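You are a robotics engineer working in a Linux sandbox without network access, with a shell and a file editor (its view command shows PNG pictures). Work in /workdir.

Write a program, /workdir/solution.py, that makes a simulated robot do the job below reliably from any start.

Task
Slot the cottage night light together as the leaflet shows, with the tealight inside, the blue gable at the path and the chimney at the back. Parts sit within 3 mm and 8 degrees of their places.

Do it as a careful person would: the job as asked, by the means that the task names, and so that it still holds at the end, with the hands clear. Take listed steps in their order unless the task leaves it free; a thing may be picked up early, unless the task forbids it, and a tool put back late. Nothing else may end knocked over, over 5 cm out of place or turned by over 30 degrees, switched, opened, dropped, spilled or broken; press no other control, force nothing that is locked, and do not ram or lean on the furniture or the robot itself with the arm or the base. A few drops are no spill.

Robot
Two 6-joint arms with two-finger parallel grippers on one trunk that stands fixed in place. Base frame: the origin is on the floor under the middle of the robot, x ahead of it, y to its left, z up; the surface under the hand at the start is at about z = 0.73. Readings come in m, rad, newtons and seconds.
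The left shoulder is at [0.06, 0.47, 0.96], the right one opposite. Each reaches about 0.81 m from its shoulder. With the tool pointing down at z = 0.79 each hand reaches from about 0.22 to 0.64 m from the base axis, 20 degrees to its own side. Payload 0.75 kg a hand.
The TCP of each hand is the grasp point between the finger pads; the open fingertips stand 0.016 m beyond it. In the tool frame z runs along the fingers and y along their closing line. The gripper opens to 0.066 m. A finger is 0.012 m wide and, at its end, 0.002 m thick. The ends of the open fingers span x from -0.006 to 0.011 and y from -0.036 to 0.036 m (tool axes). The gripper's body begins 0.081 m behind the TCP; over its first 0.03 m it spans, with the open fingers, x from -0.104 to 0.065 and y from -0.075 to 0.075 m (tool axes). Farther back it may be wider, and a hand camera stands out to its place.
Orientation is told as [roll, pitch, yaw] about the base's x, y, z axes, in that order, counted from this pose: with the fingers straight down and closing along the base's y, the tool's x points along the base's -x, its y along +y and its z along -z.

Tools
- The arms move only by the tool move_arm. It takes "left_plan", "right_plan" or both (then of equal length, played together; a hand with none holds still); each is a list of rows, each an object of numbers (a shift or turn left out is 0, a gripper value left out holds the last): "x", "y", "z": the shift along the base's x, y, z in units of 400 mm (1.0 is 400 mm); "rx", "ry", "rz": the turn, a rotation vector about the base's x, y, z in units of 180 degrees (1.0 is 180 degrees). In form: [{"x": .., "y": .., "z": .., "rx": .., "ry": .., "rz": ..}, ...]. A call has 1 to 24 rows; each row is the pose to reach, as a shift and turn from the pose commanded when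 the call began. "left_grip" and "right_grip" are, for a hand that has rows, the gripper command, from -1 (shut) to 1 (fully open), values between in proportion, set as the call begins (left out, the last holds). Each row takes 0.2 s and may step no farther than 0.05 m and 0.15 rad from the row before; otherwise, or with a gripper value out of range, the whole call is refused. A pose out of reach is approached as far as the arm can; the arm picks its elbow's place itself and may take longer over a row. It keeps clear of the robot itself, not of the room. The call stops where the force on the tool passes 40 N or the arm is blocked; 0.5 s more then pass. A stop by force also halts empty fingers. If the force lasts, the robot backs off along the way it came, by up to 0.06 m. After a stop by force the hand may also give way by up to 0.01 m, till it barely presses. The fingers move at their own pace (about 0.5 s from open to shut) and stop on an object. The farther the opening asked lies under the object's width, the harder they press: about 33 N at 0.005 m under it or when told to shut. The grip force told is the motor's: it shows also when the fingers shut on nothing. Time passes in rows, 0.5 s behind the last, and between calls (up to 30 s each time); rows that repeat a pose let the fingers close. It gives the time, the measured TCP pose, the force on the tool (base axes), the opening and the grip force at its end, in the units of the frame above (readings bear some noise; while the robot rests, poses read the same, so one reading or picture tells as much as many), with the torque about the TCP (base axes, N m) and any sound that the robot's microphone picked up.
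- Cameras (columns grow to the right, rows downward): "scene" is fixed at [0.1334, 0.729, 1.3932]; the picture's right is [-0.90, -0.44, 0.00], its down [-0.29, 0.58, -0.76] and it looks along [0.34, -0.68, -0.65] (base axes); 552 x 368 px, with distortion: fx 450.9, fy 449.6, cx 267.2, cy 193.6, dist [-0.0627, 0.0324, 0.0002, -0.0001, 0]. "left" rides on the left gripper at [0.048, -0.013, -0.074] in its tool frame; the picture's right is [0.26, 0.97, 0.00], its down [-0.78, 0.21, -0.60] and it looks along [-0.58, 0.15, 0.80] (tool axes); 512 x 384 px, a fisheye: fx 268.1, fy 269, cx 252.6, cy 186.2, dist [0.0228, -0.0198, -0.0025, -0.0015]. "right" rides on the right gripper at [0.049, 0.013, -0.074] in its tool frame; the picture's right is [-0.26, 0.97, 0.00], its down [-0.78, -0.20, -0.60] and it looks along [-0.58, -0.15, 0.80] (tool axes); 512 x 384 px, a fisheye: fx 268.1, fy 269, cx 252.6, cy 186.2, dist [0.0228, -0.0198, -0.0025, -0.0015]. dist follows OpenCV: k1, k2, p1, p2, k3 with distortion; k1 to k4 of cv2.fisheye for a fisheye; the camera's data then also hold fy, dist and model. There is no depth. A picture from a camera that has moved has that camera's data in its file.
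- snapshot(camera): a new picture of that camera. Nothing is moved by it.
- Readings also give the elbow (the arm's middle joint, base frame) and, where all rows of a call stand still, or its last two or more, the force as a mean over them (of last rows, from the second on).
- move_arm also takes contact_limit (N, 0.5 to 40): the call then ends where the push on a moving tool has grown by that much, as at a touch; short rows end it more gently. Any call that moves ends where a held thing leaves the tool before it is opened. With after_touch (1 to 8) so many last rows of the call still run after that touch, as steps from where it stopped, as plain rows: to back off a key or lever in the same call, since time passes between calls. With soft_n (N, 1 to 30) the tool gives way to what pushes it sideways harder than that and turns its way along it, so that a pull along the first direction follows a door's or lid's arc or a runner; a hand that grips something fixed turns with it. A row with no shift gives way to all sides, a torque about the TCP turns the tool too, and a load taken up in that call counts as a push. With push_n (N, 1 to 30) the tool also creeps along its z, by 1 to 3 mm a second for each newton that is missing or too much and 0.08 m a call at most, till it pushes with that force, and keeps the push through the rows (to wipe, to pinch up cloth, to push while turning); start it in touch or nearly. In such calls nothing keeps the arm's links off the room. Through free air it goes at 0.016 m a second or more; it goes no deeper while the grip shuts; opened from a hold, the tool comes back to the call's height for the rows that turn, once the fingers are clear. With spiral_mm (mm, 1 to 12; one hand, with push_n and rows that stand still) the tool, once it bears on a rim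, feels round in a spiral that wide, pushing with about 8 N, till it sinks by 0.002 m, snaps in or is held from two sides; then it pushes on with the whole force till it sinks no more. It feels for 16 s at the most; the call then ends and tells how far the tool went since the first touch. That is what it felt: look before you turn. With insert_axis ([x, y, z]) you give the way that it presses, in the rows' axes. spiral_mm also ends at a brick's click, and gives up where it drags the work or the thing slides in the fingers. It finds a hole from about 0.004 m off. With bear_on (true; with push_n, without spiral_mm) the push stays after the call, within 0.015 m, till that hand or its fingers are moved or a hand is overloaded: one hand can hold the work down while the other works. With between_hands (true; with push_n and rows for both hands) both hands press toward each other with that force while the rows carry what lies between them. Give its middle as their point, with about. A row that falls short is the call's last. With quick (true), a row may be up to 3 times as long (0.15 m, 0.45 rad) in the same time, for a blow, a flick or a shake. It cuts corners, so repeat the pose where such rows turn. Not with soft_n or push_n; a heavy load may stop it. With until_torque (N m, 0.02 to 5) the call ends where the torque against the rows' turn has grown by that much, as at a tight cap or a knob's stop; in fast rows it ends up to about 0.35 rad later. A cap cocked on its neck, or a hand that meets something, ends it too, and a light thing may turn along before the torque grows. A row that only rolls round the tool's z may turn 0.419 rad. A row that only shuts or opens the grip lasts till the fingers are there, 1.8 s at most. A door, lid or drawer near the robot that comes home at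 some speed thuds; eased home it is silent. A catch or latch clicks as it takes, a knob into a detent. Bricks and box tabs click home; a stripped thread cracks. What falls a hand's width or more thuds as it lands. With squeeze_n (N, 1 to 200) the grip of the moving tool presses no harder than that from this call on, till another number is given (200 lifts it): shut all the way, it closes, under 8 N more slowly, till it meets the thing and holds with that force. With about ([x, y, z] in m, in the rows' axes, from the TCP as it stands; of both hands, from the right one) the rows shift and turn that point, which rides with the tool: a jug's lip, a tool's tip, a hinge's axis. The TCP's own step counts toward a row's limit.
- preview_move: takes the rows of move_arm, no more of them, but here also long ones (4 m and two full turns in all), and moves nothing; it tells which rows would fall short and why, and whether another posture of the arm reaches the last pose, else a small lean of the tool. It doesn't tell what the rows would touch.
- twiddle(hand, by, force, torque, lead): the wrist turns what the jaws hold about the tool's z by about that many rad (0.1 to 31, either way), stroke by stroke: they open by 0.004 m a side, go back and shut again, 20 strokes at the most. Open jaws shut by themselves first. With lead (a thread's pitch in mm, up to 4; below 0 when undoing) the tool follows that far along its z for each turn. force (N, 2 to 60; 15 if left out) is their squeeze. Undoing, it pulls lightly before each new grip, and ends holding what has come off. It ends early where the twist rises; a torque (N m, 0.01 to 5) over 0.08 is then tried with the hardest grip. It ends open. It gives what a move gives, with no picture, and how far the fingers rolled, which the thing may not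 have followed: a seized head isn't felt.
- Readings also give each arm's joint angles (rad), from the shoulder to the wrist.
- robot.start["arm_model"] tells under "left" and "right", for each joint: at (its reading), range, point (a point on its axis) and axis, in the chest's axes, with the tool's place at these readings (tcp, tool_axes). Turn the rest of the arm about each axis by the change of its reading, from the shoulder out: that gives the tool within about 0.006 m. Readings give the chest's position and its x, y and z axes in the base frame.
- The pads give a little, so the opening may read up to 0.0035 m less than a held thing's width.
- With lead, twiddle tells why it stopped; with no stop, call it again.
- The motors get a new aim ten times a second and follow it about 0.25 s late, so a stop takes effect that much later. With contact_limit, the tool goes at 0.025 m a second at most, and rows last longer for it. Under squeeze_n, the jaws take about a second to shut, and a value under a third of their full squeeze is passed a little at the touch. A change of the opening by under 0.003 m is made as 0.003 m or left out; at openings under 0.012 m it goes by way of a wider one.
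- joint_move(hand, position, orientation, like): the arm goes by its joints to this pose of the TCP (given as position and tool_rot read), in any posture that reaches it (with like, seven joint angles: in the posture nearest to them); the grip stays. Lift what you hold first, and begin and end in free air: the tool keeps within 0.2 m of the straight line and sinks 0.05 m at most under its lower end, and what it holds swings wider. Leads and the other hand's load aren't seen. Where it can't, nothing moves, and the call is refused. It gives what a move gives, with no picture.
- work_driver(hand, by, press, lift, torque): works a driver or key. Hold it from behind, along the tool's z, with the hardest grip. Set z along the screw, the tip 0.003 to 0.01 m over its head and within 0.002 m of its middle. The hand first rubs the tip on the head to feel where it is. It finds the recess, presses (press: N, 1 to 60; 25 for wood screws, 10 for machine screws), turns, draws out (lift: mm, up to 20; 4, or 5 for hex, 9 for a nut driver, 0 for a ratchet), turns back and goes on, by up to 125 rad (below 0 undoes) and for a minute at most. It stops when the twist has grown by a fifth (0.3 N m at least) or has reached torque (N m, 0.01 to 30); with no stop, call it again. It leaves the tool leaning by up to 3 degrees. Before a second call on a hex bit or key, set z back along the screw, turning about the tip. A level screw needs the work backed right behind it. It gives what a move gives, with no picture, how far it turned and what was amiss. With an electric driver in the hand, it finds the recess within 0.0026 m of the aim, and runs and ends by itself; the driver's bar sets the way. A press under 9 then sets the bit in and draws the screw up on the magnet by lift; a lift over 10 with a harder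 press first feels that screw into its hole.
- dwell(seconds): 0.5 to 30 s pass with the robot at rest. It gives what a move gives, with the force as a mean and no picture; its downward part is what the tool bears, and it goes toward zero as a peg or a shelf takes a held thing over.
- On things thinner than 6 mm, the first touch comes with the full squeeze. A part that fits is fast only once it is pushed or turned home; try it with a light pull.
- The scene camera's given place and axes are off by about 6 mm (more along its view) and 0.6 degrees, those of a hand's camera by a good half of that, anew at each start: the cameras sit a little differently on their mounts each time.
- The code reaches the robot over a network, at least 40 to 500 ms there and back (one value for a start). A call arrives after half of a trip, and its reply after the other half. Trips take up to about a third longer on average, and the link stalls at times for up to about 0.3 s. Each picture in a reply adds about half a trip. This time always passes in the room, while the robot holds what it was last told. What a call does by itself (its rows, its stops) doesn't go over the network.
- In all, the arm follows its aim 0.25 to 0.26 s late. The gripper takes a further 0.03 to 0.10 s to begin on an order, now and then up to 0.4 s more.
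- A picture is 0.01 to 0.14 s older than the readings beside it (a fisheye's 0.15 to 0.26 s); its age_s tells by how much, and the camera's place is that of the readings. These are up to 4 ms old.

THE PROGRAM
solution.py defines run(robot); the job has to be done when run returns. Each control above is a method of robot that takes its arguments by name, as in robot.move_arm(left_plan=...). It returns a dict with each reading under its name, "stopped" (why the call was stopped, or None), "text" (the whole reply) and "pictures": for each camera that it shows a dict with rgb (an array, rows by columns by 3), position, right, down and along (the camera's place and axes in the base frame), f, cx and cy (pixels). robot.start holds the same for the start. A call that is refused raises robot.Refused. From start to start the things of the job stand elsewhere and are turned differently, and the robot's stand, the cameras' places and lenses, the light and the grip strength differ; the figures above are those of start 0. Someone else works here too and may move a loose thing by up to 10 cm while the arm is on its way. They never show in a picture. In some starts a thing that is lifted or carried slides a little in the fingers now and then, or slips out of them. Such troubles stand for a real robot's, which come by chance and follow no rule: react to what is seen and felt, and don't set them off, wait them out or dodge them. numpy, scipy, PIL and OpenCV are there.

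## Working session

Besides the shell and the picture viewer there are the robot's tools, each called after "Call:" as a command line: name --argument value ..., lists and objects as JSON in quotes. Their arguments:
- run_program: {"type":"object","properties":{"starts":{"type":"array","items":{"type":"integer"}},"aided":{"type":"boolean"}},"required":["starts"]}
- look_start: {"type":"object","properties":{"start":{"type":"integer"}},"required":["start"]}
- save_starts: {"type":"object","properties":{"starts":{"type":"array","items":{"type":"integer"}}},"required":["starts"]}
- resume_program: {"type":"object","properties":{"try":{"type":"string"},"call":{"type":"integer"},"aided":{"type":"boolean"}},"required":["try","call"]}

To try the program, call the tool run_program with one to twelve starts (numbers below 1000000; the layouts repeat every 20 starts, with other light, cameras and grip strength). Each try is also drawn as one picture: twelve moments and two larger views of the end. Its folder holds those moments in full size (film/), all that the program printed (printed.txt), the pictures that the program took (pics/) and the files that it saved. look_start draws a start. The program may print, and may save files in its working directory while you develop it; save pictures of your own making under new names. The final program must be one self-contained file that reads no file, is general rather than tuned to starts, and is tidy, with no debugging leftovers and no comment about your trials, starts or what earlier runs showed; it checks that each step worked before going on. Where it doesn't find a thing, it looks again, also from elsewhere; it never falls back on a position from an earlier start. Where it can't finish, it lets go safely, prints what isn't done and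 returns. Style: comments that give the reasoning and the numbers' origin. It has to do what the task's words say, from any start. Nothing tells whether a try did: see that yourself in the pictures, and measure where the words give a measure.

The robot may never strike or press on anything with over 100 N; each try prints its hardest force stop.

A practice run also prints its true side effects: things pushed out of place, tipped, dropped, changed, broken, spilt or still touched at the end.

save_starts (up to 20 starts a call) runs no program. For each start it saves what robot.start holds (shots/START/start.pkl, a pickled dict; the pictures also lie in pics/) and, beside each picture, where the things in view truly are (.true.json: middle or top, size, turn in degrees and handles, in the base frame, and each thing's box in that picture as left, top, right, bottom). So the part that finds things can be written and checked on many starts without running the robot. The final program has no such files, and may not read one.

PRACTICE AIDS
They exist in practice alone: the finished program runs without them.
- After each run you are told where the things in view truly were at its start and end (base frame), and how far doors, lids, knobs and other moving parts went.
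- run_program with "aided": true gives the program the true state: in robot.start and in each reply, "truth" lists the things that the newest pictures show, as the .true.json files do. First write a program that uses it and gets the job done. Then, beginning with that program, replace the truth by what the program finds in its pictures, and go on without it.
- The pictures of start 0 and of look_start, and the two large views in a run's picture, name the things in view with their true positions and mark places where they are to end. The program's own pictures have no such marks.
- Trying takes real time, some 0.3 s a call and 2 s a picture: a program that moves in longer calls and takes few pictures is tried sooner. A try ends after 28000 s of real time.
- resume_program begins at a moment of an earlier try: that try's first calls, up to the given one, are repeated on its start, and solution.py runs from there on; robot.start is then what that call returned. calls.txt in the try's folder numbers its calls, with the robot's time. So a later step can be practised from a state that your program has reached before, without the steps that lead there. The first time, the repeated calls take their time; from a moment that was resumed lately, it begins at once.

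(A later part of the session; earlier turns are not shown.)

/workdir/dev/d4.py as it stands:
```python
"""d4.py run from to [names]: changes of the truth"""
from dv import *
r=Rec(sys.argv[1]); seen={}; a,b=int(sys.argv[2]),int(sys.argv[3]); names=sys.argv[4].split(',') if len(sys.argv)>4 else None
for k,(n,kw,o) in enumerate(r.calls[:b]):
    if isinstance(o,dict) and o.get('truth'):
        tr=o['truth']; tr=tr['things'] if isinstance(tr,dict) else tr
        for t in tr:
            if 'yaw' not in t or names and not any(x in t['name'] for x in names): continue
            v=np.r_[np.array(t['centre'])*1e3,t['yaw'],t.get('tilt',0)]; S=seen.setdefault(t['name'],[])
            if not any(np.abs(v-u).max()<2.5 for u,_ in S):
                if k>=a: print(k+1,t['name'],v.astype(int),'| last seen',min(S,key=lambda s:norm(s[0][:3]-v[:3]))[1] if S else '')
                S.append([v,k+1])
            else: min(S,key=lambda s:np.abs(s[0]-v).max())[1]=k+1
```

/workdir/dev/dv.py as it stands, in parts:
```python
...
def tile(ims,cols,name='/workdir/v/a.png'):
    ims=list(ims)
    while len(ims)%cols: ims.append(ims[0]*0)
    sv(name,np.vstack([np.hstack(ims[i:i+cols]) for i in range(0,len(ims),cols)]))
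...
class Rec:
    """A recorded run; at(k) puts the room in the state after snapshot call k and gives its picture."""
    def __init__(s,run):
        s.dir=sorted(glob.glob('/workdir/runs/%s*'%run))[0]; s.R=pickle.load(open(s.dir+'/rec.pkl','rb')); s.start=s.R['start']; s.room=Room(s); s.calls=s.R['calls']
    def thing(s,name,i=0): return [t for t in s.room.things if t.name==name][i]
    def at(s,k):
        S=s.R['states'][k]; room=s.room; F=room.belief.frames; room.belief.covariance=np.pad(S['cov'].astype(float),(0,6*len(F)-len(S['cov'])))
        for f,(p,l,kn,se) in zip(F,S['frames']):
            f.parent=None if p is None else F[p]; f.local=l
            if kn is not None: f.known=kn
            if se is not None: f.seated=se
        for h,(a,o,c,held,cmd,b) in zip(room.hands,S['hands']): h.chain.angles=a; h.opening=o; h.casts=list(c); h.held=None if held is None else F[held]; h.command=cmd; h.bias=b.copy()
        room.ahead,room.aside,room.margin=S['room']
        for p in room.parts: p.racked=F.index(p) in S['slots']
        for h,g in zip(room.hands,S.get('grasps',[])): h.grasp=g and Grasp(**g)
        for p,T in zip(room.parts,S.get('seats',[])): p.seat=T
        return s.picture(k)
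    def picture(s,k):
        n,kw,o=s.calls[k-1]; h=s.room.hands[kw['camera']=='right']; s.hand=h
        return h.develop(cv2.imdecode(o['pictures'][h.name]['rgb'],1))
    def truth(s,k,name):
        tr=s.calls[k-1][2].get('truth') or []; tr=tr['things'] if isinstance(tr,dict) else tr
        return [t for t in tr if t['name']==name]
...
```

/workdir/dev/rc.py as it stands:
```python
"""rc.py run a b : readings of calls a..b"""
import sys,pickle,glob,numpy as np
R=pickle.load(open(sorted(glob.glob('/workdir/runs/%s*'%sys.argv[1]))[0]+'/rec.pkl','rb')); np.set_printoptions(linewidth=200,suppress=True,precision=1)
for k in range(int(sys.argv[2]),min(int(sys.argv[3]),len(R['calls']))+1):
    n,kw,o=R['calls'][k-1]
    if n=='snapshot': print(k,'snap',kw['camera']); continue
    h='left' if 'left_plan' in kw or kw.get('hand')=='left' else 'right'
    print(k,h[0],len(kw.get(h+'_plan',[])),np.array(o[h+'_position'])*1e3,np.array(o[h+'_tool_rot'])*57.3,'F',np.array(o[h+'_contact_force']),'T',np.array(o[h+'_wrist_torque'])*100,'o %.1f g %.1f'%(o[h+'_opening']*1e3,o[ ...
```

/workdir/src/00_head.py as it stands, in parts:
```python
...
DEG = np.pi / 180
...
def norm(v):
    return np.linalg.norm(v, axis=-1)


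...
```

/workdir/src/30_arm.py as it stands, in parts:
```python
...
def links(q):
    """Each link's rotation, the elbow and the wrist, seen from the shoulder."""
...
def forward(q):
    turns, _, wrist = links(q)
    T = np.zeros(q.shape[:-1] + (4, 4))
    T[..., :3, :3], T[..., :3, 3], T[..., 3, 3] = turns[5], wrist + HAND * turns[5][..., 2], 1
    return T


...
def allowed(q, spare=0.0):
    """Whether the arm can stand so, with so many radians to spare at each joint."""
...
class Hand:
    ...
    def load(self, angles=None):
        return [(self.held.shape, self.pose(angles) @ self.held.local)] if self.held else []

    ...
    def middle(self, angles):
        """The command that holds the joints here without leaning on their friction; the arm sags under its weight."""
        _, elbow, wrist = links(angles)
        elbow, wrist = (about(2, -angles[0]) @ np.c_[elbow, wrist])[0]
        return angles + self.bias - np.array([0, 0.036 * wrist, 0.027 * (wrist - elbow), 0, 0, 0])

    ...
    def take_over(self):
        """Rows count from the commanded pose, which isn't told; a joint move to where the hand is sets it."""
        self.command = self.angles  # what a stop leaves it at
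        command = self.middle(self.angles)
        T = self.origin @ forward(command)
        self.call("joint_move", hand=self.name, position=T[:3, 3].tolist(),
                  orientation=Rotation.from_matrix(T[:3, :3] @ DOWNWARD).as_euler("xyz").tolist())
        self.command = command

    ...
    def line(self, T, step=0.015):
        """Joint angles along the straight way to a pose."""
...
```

```bash
cd /workdir; export OMP_NUM_THREADS=1 OPENBLAS_NUM_THREADS=1; awk -F'[][]' '$2>=143 && $2<=283' runs/023_start38/log.txt | grep -E "settle|pressed|look" | sed 's/  */ /g; s/ sd \[.*//' | cut -c1-130 | head -50; python dev/rc.py 023_start38 249 260 | sed 's/  */ /g' | cut -c1-140
```

```text
[143] look off [ 0.7 2.4 29.7] [0.1 0.1 0.2]
[149] settle 6 calls [ 1.9 1.7 -14.7] -> [-0.3 -0.1 0.1 -0. -0.1 0.2] p0.6
[153] look off [-0.1 1.5 13.9] [ 0.6 0.1 -0.1]
[156] settle 3 calls [ 0.7 1.4 -1.9] -> [ 0.3 -0.1 -0.2 -0.1 0. -0.2] p0.0
[160] pressed 4 calls [ 0.3 -0.1 -7.2] -> [-0.6 -0.6 -3.8 -0.1 0. 0.1] p4.4
[165] look off [ 0.4 2.2 10.9] [-0.9 -0.8 0.1]
[174] settle 9 calls [1.5 1.7 1.1] -> [ 1. 0.6 3. 0. -0.1 -0.1] p-0.3
[177] pressed 3 calls [ 1. 0.6 -4. ] -> [-0.1 -0.7 -3.8 -0.2 0.2 -0.2] p4.1
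[182] look off [-0.8 1.5 12.2] [-0.2 0. 0.5]
[191] settle 9 calls [-0.9 1.5 -0.3] -> [ 0.7 1.1 2.6 0. -0.1 -0.1] p0.2
[195] pressed 4 calls [ 0.7 1.1 -4.4] -> [-1.5 0.2 -2.3 -0.2 0.2 -0.1] p4.4
[200] look off [ 1.1 0.1 13.9] [-2.9 -1.7 0.2]
[210] settle 10 calls [ 1.9 -0.3 -1.9] -> [ 0.4 -0. -1.1 0.1 -0.3 -0.3] p-1.9
[216] pressed 6 calls [ 0.4 -0. -8.1] -> [ 0.3 -0.8 -3. -0.2 0.1 0.1] p5.9
[221] look off [-1.1 -1.8 14.7] [-2.5 -0.9 0.1]
[223] settle 2 calls [-2. -0.1 -2.7] -> [ 0.2 -0.1 -1.2 -0.1 0.1 -0.2] p0.8
[231] settle 8 calls [ 0.2 -0.1 -8.2] -> [0.3 0.1 0.9 0.2 0.1 0. ] p-0.0
[234] pressed 3 calls [ 0.6 -0.9 -6.1] -> [ 0.2 -1.8 -5.6 -0.4 0.3 -0.3] p4.2
[238] look off [ 2. -4.3 5.5] [-5.2 -2.7 0.2]
[244] pressed 6 calls [-0.4 -4.7 -7.5] -> [-0.4 -0.4 -4.3 -0.1 -0. 0.1] p6.6
[248] look off [ 1.3 -1.9 3.6] [-4.8 -3.3 -0.1]
[258] settle 10 calls [ 0.2 -2.3 -5.6] -> [50.8 95.2 2.1 0.5 -0.5 0.3] p-4.4
[262] look off [ 0.5 102.7 0. ] [-0.9 -0.8 -0.4]
[278] look off [-223.7 383.2 29.4] [-3.2 -3.4 84.1]
[280] pressed 2 calls [ 3.6 -2.9 -23.5] -> [ -1.5 -0.3 -24.3 -0.1 -0.2 -0.1] p2.7
[280] pressed 0 calls [ -1.5 -0.3 -32.3] -> [ -1.5 -0.3 -32.3 -0.1 -0.2 -0.1] p2.7
[280] pressed 0 calls [ -1.5 -0.3 -42.3] -> [ -1.5 -0.3 -42.3 -0.1 -0.2 -0.1] p2.7
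249 r 1 [342. 70.3 769.9] [ 1.4 2.9 -91.7] F [ -8.2 -16.9 2.1] T [19. 0. -2.] o 36.5 g 9.4 
250 r 1 [341.9 69.3 769.1] [ 1.6 1.9 -91.8] F [ -5.5 -10.8 2.3] T [16. 2. -4.] o 36.5 g 10.3 
251 r 1 [341.9 69.3 769. ] [ 1.7 1.9 -91.7] F [-4.1 -8.2 3.1] T [21. 2. -5.] o 36.5 g 9.9 
252 r 1 [340.5 67.3 768.8] [ 1.8 1. -91.5] F [ -6.3 -12.8 2.8] T [30. -3. -3.] o 36.5 g 10.2 
253 r 1 [339.9 66. 767.2] [ 1.6 1.3 -91.4] F [10.2 19.9 3.9] T [-20. -3. 3.] o 36.5 g 9.9 
254 r 1 [337.6 59.3 762. ] [ 1.3 0.4 -91.7] F [ 9.8 19.6 2.2] T [4. 3. 2.] o 36.9 g 10.5 
255 r 1 [333.8 52.3 759.3] [ 1.1 0. -91.8] F [11.1 19.2 0.1] T [-16. -1. 3.] o 36.5 g 10.1 
256 r 1 [327.9 40.8 759.4] [ 1.3 0.1 -91.5] F [10.2 17.4 -0.6] T [-5. -6. 0.] o 36.9 g 10.4 
257 r 1 [315.3 19. 759.2] [ 1. 0.4 -91.5] F [ 8. 15. -2.7] T [ 1. -7. 4.] o 36.9 g 11.1 
258 r 1 [292.9 -23.3 762. ] [ 0.8 0.3 -91.4] F [ 7.4 12.1 -4.8] T [-10. -1. -1.] o 36.5 g 9.9 
259 l 2 [411.8 160.5 821.9] [-37.8 -14. -61.3] F [ 1.7 -0.5 -0.9] T [0. 2. 0.] o 66.1 g 0.1 
260 r 2 [292.6 -24. 760.7] [ 1.2 1.3 -91.4] F [ 5.8 12.2 -5.8] T [-21. 2. 4.] o 36.5 g 10.2 
```

```bash
cd /workdir; export OMP_NUM_THREADS=1 OPENBLAS_NUM_THREADS=1; awk -F'[][]' '$2>=326' runs/023_start38/log.txt | grep -E "FAILED|SEATED|SLIDE|> (slot|come|park)|INSPECTED" | sed 's/  */ /g; s/ sd \[.*//; s/| base.*misfit/misfit/' | cut -c1-130 | head -28;  cd dev; python d4.py 023_start38 330 1200 base 2>/dev/null | head -12
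```

```text
[326] INSPECTED 
[327] > come_down right tealight lean 20
[344] > slot_in right tealight
[352] SLIDE tealight [-0.4 -0. 0.1] [-0.3 0.5 -0.2]
[395] SEATED tealight off [-2.2 0.2 1.2] yaw 169.0 tilt 1.6/1 misfit 0.37
[396] > come_down left blue gable lean 2
[409] > slot_in left blue gable
[418] SLIDE blue gable [ 0.7 -0.1 -0.8] [-0.2 0. -0.2]
[475] SEATED blue gable off [-3. 0.2 0.9] yaw -0.1 tilt 0.8/1 misfit 0.11
[476] > come_down left window gable lean 2
[491] > slot_in left window gable
[497] SLIDE window gable [ 0.4 0. -0.3] [-0.2 -1. -0.2]
[535] SEATED window gable off [-3.4 -0.8 1.2] yaw -0.1 tilt 0.7/1 misfit 0.17
[536] > come_down left side wall lean 1
[549] > slot_in left side wall
[556] SLIDE side wall [ 0.2 -0.1 -0.4] [-0.1 -0.2 -0. ]
[613] SEATED side wall off [-2.5 0.4 0.4] yaw -0.0 tilt 0.4/1 misfit 0.22
[614] > come_down left side wall lean 1
[627] > slot_in left side wall
[633] SLIDE side wall [ 0. -0.1 -0.4] [-0.1 -0.2 -0.1]
[697] SEATED side wall off [-2. 0.8 1.1] yaw -0.2 tilt 0.8/1 misfit 0.24
[698] > come_down right roof lean 16
[718] > slot_in right roof
[727] SLIDE roof [-0.7 -0.2 -0. ] [0. 0.2 0.2]
[768] FAILED roof the base doesn't show where it should
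[824] INSPECTED tea1.1 blu9.8 win5.2 sid2.7
[825] > park side wall
[825] > come_down left side wall lean 8
376 cottage base [338  45 737   0   1] | last seen 375
751 cottage base [327  40 737   0   1] | last seen 255
752 cottage base [333  61 737   4   1] | last seen 251
753 cottage base [331  90 737   6   1] | last seen 752
754 cottage base [331  97 737   6   1] | last seen 753
```

```bash
cd /workdir; export OMP_NUM_THREADS=1 OPENBLAS_NUM_THREADS=1; awk -F'[][]' '$2>=727 && $2<=768' runs/023_start38/log.txt | grep -E "settle|pressed|look" | sed 's/  */ /g; s/ sd \[.*//' | cut -c1-130 | head; cat > dev/mv.py <<'E'
"""mv.py run a b : commands and angles"""
from dv import *
r=Rec(sys.argv[1]); np.set_printoptions(precision=0)
for name,k,a,c0,cs,b,o,opt,bias in r.R['moves']:
    if int(sys.argv[2])<=k<=int(sys.argv[3]):
        print(k,name[0],len(cs),'pos',forward(b)[:3,3]*1e3,'cmd-q',(cs[-1]-b)*1e3,'bias',bias*1e3,'bend %.1f/%.1f'%((b[2]-.1961)/DEG,(cs[-1][2]-.1961)/DEG),'R %.0f'%(norm(links(b)[2])*1e3))
E
cd dev; python mv.py 023_start38 738 756 | sed 's/  */ /g; s/\. / /g; s/\.\]/]/g'
```

```text
[727] look off [-1.7 -3.6 34.7] [-4.5 -0. -0.8]
[727] pressed 0 calls [ 2. 3.6 -17.7] -> [ 2. 3.6 -17.7 4.4 0. 0.9] p8.8
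[731] look off [-1.6 -4.4 39.5] [-6. -0.4 -1.2]
[731] pressed 0 calls [ 2. 4.5 -25.5] -> [ 2. 4.5 -25.5 6. 0.3 1.3] p9.0
[731] pressed 0 calls [ 2. 4.5 -32.5] -> [ 2. 4.5 -32.5 6. 0.3 1.3] p9.0
[736] look off [-3.7 -9.5 17.8] [-10.3 -0.3 -2.2]
[736] pressed 0 calls [ 3.9 9.6 -3.7] -> [ 3.9 9.6 -3.7 10.3 0.3 2.3] p9.1
[736] pressed 0 calls [ 3.9 9.5 -10.7] -> [ 3.9 9.5 -10.7 10.3 0.3 2.3] p9.1
[741] look off [ -2.9 -12. 34.5] [-13. -1. -3.1]
[741] pressed 0 calls [ 4. 12.7 -20.4] -> [ 4. 12.7 -20.4 12.9 0.9 3.2] p9.3
738 l 2 pos [ 328 -316 -102] cmd-q [ -1 -14 -12 -5 5 -3] bias [-2 3 -9 1 6 -3] bend 71.1/70.3 R 493
739 r 2 pos [273 529 -75] cmd-q [ -1 -42 63 -0 -67 -0] bias [ 5 11 -9 -19 7 13] bend 20.7/24.3 R 596
742 r 2 pos [275 527 -81] cmd-q [ -1 -47 73 3 -72 2] bias [ 5 11 -9 -19 7 13] bend 19.4/23.5 R 597
743 l 2 pos [ 328 -316 -102] cmd-q [ -2 -14 -15 -5 6 -3] bias [-2 3 -9 1 6 -3] bend 70.9/70.0 R 494
744 r 2 pos [275 528 -75] cmd-q [ -2 -92 163 3 -118 3] bias [ 5 11 -9 -19 7 13] bend 8.9/18.3 R 604
747 l 2 pos [ 329 -316 -102] cmd-q [ -2 -15 -13 0 5 -4] bias [-2 3 -9 1 6 -3] bend 70.6/69.9 R 494
748 r 2 pos [275 526 -79] cmd-q [ 4 -21 -9 -13 -7 5] bias [ 5 11 -9 -19 7 13] bend 7.9/7.4 R 604
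751 r 1 pos [ 222 422 -102] cmd-q [ 7 -34 13 -3 -31 11] bias [ 5 11 -9 -19 7 13] bend 83.3/84.1 R 453
752 r 1 pos [260 488 -99] cmd-q [ 14 3 -22 -2 -23 3] bias [ 6 10 -8 -18 5 13] bend 63.0/61.7 R 517
753 r 1 pos [ 267 520 -100] cmd-q [ 7 3 -29 1 -15 -9] bias [ 6 10 -8 -18 5 13] bend 51.7/50.0 R 545
754 r 1 pos [273 530 -98] cmd-q [ 6 -6 -13 -7 -32 -8] bias [ 6 10 -8 -18 5 13] bend 45.5/44.7 R 559
755 r 1 pos [275 534 -97] cmd-q [ 3 -1 -19 -8 -38 -11] bias [ 6 10 -8 -18 5 13] bend 44.0/42.9 R 562
756 r 1 pos [276 538 -96] cmd-q [ 1 -1 -19 -5 -32 -17] bias [ 6 10 -8 -18 5 13] bend 43.4/42.4 R 563
```

```bash
cd /workdir/dev; export OMP_NUM_THREADS=1 OPENBLAS_NUM_THREADS=1; f() { sed 's/  */ /g; s/\. / /g; s/\.\]/]/g'; }; python mv.py 023_start38 716 734 | grep " r " | f; python mv.py 023_start38 236 258 | grep " r " | f | cut -c1-120 | sed -n '1p;7,9p;12,20p'; cat > t2.py <<'E'
from dv import *
import re,collections
C=collections.Counter()
for d in sorted(glob.glob('/workdir/runs/023_*')):
    R=pickle.load(open(d+'/rec.pkl','rb'))
    for k,(n,kw,o) in enumerate(R['calls']):
        if n!='snapshot':
            for l in o['text'].split('\n'):
                if not re.match(r'(left|right|time|chest)',l): C[re.sub(r'[-\d.]+','#',l)[:150]]+=1
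    B={h:np.array([m[8] for m in R['moves'] if m[0]==h])*1e3 for h in ('left','right')}
    print(d[-7:],*[np.abs(b).max(0).round().astype(int) for b in B.values()])
for l,c in C.most_common(12): print(c,l)
E
python t2.py
```

```text
716 r 2 pos [ 357 177 -154] cmd-q [ 6 -3 -18 -20 10 17] bias [ 6 12 -11 -20 8 14] bend 95.5/94.5 R 407
717 r 4 pos [ 358 177 -154] cmd-q [ 6 -3 -16 -21 9 17] bias [ 6 12 -11 -20 8 14] bend 95.5/94.5 R 407
718 r 7 pos [ 360 177 -121] cmd-q [ 12 -11 -21 -26 13 24] bias [ 6 12 -11 -20 8 14] bend 94.3/93.1 R 412
722 r 25 pos [274 537 -77] cmd-q [ -2 -25 49 12 -60 -15] bias [ 6 12 -11 -20 8 14] bend 38.4/41.2 R 572
725 r 2 pos [275 534 -75] cmd-q [ 1 -23 29 3 -49 -8] bias [ 5 11 -9 -19 7 13] bend 36.0/37.7 R 576
729 r 2 pos [274 534 -69] cmd-q [ -1 -28 38 4 -53 -6] bias [ 5 11 -9 -19 7 13] bend 32.7/34.9 R 581
732 r 2 pos [273 531 -96] cmd-q [ -3 -30 46 3 -60 -8] bias [ 5 11 -9 -19 7 13] bend 32.4/35.1 R 582
734 r 2 pos [273 530 -91] cmd-q [ -2 -27 34 2 -49 -7] bias [ 5 11 -9 -19 7 13] bend 29.1/31.0 R 586
236 r 2 pos [ 283 542 -189] cmd-q [ 0 -23 -1 3 -4 -3] bias [ 1 -1 -2 2 0 -1] bend 38.3/38.3 R 572
244 r 1 pos [ 283 541 -191] cmd-q [-0 2 5 4 5 -4] bias [ 1 -1 -2 2 0 -1] bend 27.1/27.4 R 589
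246 r 2 pos [ 283 541 -191] cmd-q [ 0 -22 -9 3 -0 -2] bias [ 1 -1 -2 2 0 -1] bend 27.1/26.6 R 589
249 r 1 pos [ 282 540 -190] cmd-q [ 2 2 -32 -4 13 2] bias [ 1 -1 -2 2 0 -1] bend 18.1/16.3 R 598
252 r 1 pos [ 280 537 -191] cmd-q [ 2 158 -324 -3 184 -7] bias [ 1 -1 -2 2 0 -1] bend 15.4/-3.2 R 600
253 r 1 pos [ 280 536 -193] cmd-q [ -1 238 -481 -2 276 -5] bias [ 1 -1 -2 2 0 -1] bend 18.3/-9.3 R 598
254 r 1 pos [ 278 529 -198] cmd-q [ 0 329 -673 -1 373 -6] bias [ 1 -1 -2 2 0 -1] bend 22.3/-16.2 R 594
255 r 1 pos [ 274 522 -201] cmd-q [ 3 442 -915 -1 489 -11] bias [ 1 -1 -2 2 0 -1] bend 27.8/-24.6 R 588
256 r 1 pos [ 268 511 -201] cmd-q [ 3 605 -1255 2 659 -14] bias [ 1 -1 -2 2 0 -1] bend 37.1/-34.8 R 574
257 r 1 pos [ 255 489 -201] cmd-q [ 4 828 -1717 1 893 -17] bias [ 1 -1 -2 2 0 -1] bend 50.1/-48.2 R 549
258 r 1 pos [ 233 447 -198] cmd-q [ 4 1140 -2348 -3 1203 -19] bias [ 1 -1 -2 2 0 -1] bend 68.2/-66.3 R 502
start24 [2 7 6 3 5 6] [3 7 8 4 5 4]
start25 [3 5 5 3 4 4] [3 7 5 8 5 5]
start27 [ 3  9 13  3  5  4] [2 6 6 5 7 5]
start29 [3 8 5 4 5 6] [ 2  4 14  7  6  4]
start30 [3 3 8 4 6 4] [3 6 7 5 4 6]
start31 [5 8 5 3 4 3] [ 4 11 14  8 10  7]
start32 [3 6 4 3 4 3] [3 6 6 4 4 4]
start36 [3 9 8 3 6 3] [4 8 8 6 6 4]
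start37 [ 2 11 11  2  8  4] [2 5 8 7 5 4]
start38 [ 3  4 12  4  9  6] [12 16 20 21 16 19]
```

```bash
cd /workdir; export OMP_NUM_THREADS=1 OPENBLAS_NUM_THREADS=1; c() { sed 's/  */ /g; s/ sd \[.*//; s/| base.*misfit/misfit/; s/\[ /[/g; s/ \]/]/g' | cut -c1-130; }; grep -E "FAILED|INSPECTED|MARK step (fence|snow)" runs/023_start31/log.txt | c | head -14; k=$(grep "MARK step fence" runs/023_start31/log.txt | head -1 | sed 's/\[\([0-9]*\).*/\1/'); awk -F'[][]' -v k=$k '$2>=k' runs/023_start31/log.txt | grep -E "pressed|look|SLIDE|come_down [lr]|grip 0" | c | head -30
```

```text
[88] FAILED tealight the fingers closed to 0 mm on the tealight
[89] INSPECTED 
[95] FAILED tealight the tealight isn't where it was
[109] INSPECTED 
[1050] FAILED pointed tree half the pointed tree half sticks 2 mm above its place
[1133] MARK step snowman
[1147] INSPECTED tea0.7 blu0.5 win0.6 sid0.5 sid0.4 roo0.8 chi0.7 tab0.7 tab0.3 poi1.0 poi0.8
[1148] MARK step snowman
[1260] FAILED snowman the snowman doesn't show where it should
[1317] MARK step fence
[1331] INSPECTED tea0.7 blu0.4 win0.4 sid0.2 sid0.3 roo0.6 chi0.7 tab0.3 tab0.4 poi1.0 poi0.9 sno0.7
[1332] MARK step fence
[1390] FAILED fence the fence doesn't go in
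[1391] FAILED fence no free way for the left arm
[1332] > come_down left fence lean 12
[1346] grip 0.0 -> 3.2 moved [-0.3 0.1 -0.2]
[1355] look off [-5.9 4.6 35.9] [-0.1 0.3 -0.4]
[1355] SLIDE fence [-1.1 -0.1 4.9] [0.2 -0.1 0.2]
[1355] pressed 0 calls [-6.1 4.2 -21.4] -> [-6.1 4.2 -21.4 -0.2 0.3 0.4] p6.7
[1359] look off [-8.8 8.1 44.5] [0.3 0.5 -0.6]
[1359] pressed 0 calls [-9.2 7.5 -33.] -> [-9.2 7.5 -33. 0.3 0.6 0.6] p7.9
[1359] pressed 0 calls [-9.2 7.5 -40.] -> [-9.2 7.5 -40. 0.3 0.6 0.6] p7.9
[1364] look off [-13.6 12.7 25.3] [0.6 1.1 -0.9]
[1364] pressed 0 calls [-14.3 11.8 -13.9] -> [-14.3 11.8 -13.9 0.6 1.2 0.9] p6.8
[1364] pressed 0 calls [-14.3 11.8 -20.9] -> [-14.3 11.8 -20.9 0.6 1.2 0.9] p6.8
[1369] look off [-18.6 15.2 21.8] [0.7 1.2 -1.]
[1369] pressed 0 calls [-20.1 13.2 -10.4] -> [-20.1 13.2 -10.4 0.6 1.2 1.] p9.5
[1369] pressed 0 calls [-20.1 13.2 -17.4] -> [-20.1 13.2 -17.4 0.6 1.2 1.] p9.5
[1374] look off [-22.3 17.2 24.9] [1. 1.2 -1.2]
[1374] pressed 0 calls [-22.6 16.4 -13.4] -> [-22.6 16.4 -13.4 0.9 1.3 1.2] p6.2
[1374] pressed 0 calls [-22.6 16.4 -20.4] -> [-22.6 16.4 -20.4 0.9 1.3 1.2] p6.2
[1378] look off [-24.9 19.6 30.5] [1.4 1.6 -1.4]
[1378] pressed 0 calls [-26.8 18.6 -19.] -> [-26.8 18.6 -19. 1.3 1.7 1.4] p5.5
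[1378] pressed 0 calls [-26.8 18.6 -26.] -> [-26.8 18.6 -26. 1.3 1.7 1.4] p5.5
[1382] look off [-27.9 22.1 39.8] [1.8 2. -1.5]
[1382] pressed 0 calls [-28.4 19.6 -28.4] -> [-28.4 19.6 -28.4 1.7 2.1 1.5] p12.7
[1382] pressed 0 calls [-28.4 19.6 -35.4] -> [-28.4 19.6 -35.4 1.7 2.1 1.5] p12.7
[1386] look off [-29.6 24.7 43.3] [2.1 2.3 -1.7]
[1386] pressed 0 calls [-31. 21.2 -31.9] -> [-31. 21.2 -31.9 1.9 2.4 1.7] p7.8
[1386] pressed 0 calls [-31. 21.2 -38.9] -> [-31. 21.2 -38.9 1.9 2.4 1.7] p7.8
[1390] look off [-31.1 25.4 44.] [2.2 2.3 -1.8]
[1390] pressed 0 calls [-32.6 24.8 -32.6] -> [-32.6 24.8 -32.6 2.1 2.4 1.8] p4.4
[1390] pressed 0 calls [-32.6 24.8 -39.6] -> [-32.6 24.8 -39.6 2.1 2.4 1.8] p4.4
```

```bash
cd /workdir/dev; export OMP_NUM_THREADS=1 OPENBLAS_NUM_THREADS=1; f() { sed 's/  */ /g; s/\. / /g; s/\.\]/]/g'; }; python mv.py 023_start31 1344 1364 | grep " l " | f; cat > t2.py <<'E'
from dv import *
r=Rec('023_start31'); np.set_printoptions(precision=2)
for name,k,a,c0,cs,b,o,opt,bias in r.R['moves']:
    if 1347<=k<=1351 and name=='left':
        print(k,len(cs),'Rmax %.0f'%(norm(links(cs)[2]).max()*1e3),'min',cs.min(0),'max',cs.max(0),allowed(cs).all())
for k in range(1347,1352):
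    n,kw,o=r.calls[k-1]; print(k,n,[x for x in kw],len(kw.get('left_plan',[])),o.get('time_s'))
print(r.calls[1347][2]['text'][:900])
E
python t2.py
```

```text
1344 l 1 pos [ 243 -3 -188] cmd-q [ 9 -10 7 7 -11 -0] bias [ 4 -7 4 1 -1 3] bend 130.1/130.5 R 256
1345 l 2 pos [ 242 -3 -188] cmd-q [ 3 -16 0 6 -5 1] bias [ 4 -7 4 1 -1 3] bend 130.1/130.1 R 256
1346 l 4 pos [ 242 -3 -188] cmd-q [ 5 -15 0 6 -5 -0] bias [ 4 -7 4 1 -1 3] bend 130.1/130.1 R 256
1347 l 7 pos [ 243 -4 -157] cmd-q [ 5 -25 -8 -2 2 8] bias [ 4 -7 4 1 -1 3] bend 129.6/129.1 R 258
1350 l 24 pos [ 354 -481 -156] cmd-q [ -0 -32 47 3 -26 -12] bias [ 4 -7 4 1 -1 3] bend 31.6/34.3 R 583
1352 l 2 pos [ 357 -483 -149] cmd-q [ 1 -32 32 3 -27 -9] bias [ 4 -8 5 1 -2 2] bend 29.7/31.6 R 586
1356 l 2 pos [ 360 -486 -140] cmd-q [ 2 -34 36 3 -24 -6] bias [ 4 -8 5 1 -2 2] bend 27.6/29.6 R 588
1360 l 2 pos [ 362 -487 -166] cmd-q [ 1 -25 35 5 -26 -9] bias [ 4 -8 5 1 -2 2] bend 27.4/29.5 R 589
1361 l 2 pos [ 365 -490 -159] cmd-q [ 3 -35 32 -0 -22 -6] bias [ 4 -8 5 1 -2 2] bend 25.5/27.3 R 591
1347 7 Rmax 260 min [-0.18  0.09  2.45  0.34  0.58  1.03] max [-0.18  0.19  2.47  0.4   0.68  1.1 ] True
1350 24 Rmax 587 min [-1.   -0.11  0.69  0.19  0.8   1.15] max [-0.18  1.    2.42  0.3   1.41  2.13] True
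1347 move_arm ['left_plan'] 7 1698.3
1348 move_arm ['right_plan'] 0 1703.8
1349 move_arm ['right_plan'] 0 1704.6
1350 move_arm ['left_plan'] 24 1710.2
1351 move_arm ['right_plan'] 0 1714.0
time_s: 1703.8
left_position: [0.3039, 0.4656, 0.8045]
left_tool_rot: [-0.035, 0.223, -1.562]
left_contact_force: [1.0, -0.3, -6.2]
left_wrist_torque: [-0.04, -0.21, -0.09]
left_opening: 0.0032
left_grasp_force: 25.9
left_joint angles: [0.192, 0.115, 0.0, 2.456, -0.342, 0.681, -1.089]
left_elbow: [0.1519, 0.452, 1.251]
right_position: [0.3202, -0.3649, 0.9849]
right_tool_rot: [-0.006, 0.03, -0.019]
right_contact_force: [7.2, 3.1, 1.9]
right_wrist_torque: [0.05, 0.16, -0.01]
right_opening: 0.066
right_grasp_force: 0.0
right_joint angles: [0.379, -0.204, 0.0, 2.049, 0.009, 1.326, 0.396]
right_elbow: [0.058, -0.471, 1.2658]
right joints allow a turn about the tool's z of: [2.618, -3.316]
chest position: [-0.0, 0.0, 0.96]
chest axes: [[1.0, 0.0, 0.0], [0.0, 1.0, 0.0], [0.0, 0.0, 1.0]]
```

```bash
cd /workdir/dev; export OMP_NUM_THREADS=1 OPENBLAS_NUM_THREADS=1; cat > t2.py <<'E'
from dv import *
ims=[]
for run in sys.argv[1:]:
  r=Rec(run); h=r.room.left
  for hn in ('left','right'):
    im=np.full((190,760,3),255,np.uint8); cv2.line(im,(0,95),(760,95),(0,0,0)); [cv2.line(im,(0,95+s*40),(760,95+s*40),(200,200,200)) for s in (-1,1)]
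    cv2.putText(im,run+hn,(5,15),0,.5,(0,0,0))
    for k,(n,kw,o) in enumerate(r.calls):
        if n=='joint_move' and kw['hand']==hn: cv2.line(im,(k//2,0),(k//2,190),(255,150,0))
    for name,k,a,c0,cs,b,o,opt,bias in r.R['moves']:
        if name==hn and len(cs)>4 and norm(forward(a)[:3,3]-forward(b)[:3,3])>.03 and np.abs(cs[-1]-cs[0]).max()>.05:
            before=cs[-4]; mv=cs[-1]-before
            e=h.middle(b)+np.where(np.abs(mv)>.005,np.sign(mv)*h.PLAY,0)
            d=(forward(e)-forward(cs[-1]))[:3,3]*1e3
            for v,c in zip(d,((255,0,0),(0,160,0),(0,0,255))): cv2.circle(im,(k//2,int(95-8*np.clip(v,-11,11))),2,c,-1)
    ims.append(im)
tile(ims,2)
E
python t2.py 023_start31 023_start27 023_start29 023_start37 023_start24
```

```text
(no output)
```

View /workdir/v/a.png

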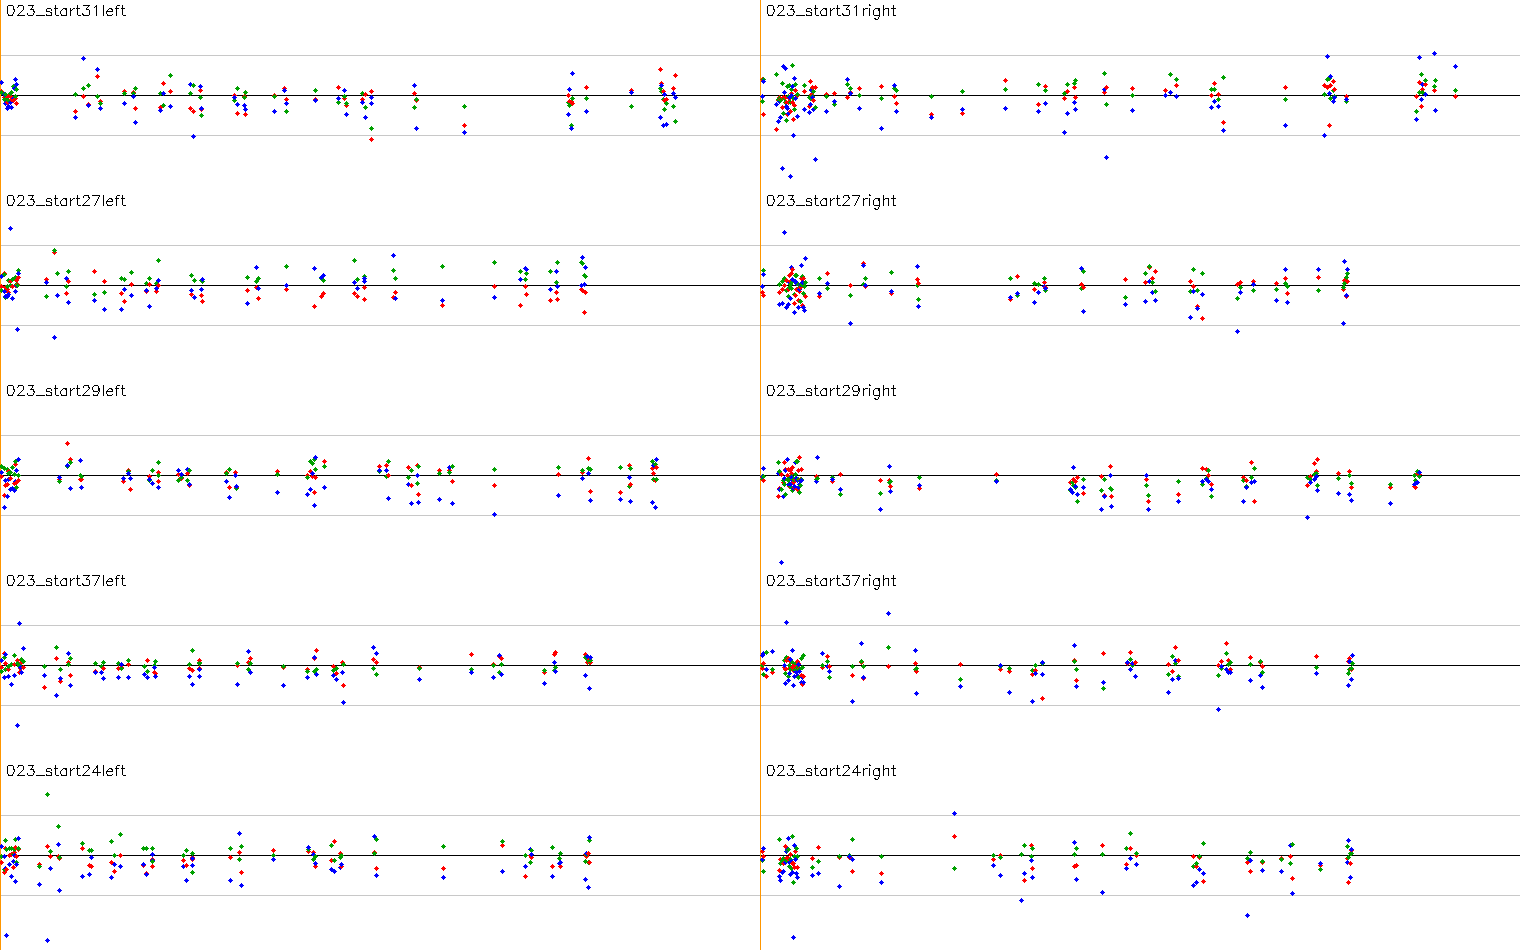

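```bash
cd /workdir; wc -l src/*; ls dev
```

```text
   110 src/00_head.py
   206 src/10_shapes.py
   124 src/12_parts.py
    88 src/15_belief.py
   238 src/20_vision.py
   316 src/30_arm.py
   123 src/35_kit.py
   223 src/40_room.py
   265 src/50_find.py
   257 src/60_plan.py
   244 src/65_work.py
   222 src/70_job.py
  2416 total
c1.py
c2.py
c3.py
c4.py
c5.py
cfg.py
d1.py
d2.py
d3.py
d4.py
dv.py
f1.py
f2.py
f3.py
f4.py
f5.py
geo.py
hooks.py
j1.py
jsim.py
kin.py
l1.py
lg.sh
m1.py
m2.py
m3.py
m4.py
m5.py
m6.py
mont.py
mv.py
p1.py
p2.py
p3.py
p4.py
p5.py
rc.py
replay.py
s1.py
s2.py
s3.py
s4.py
s5.py
t1.py
t2.py
x1.py
x2.py
x3.py
x4.py
x5.py
x6.py
x7.py
x_base.py
```

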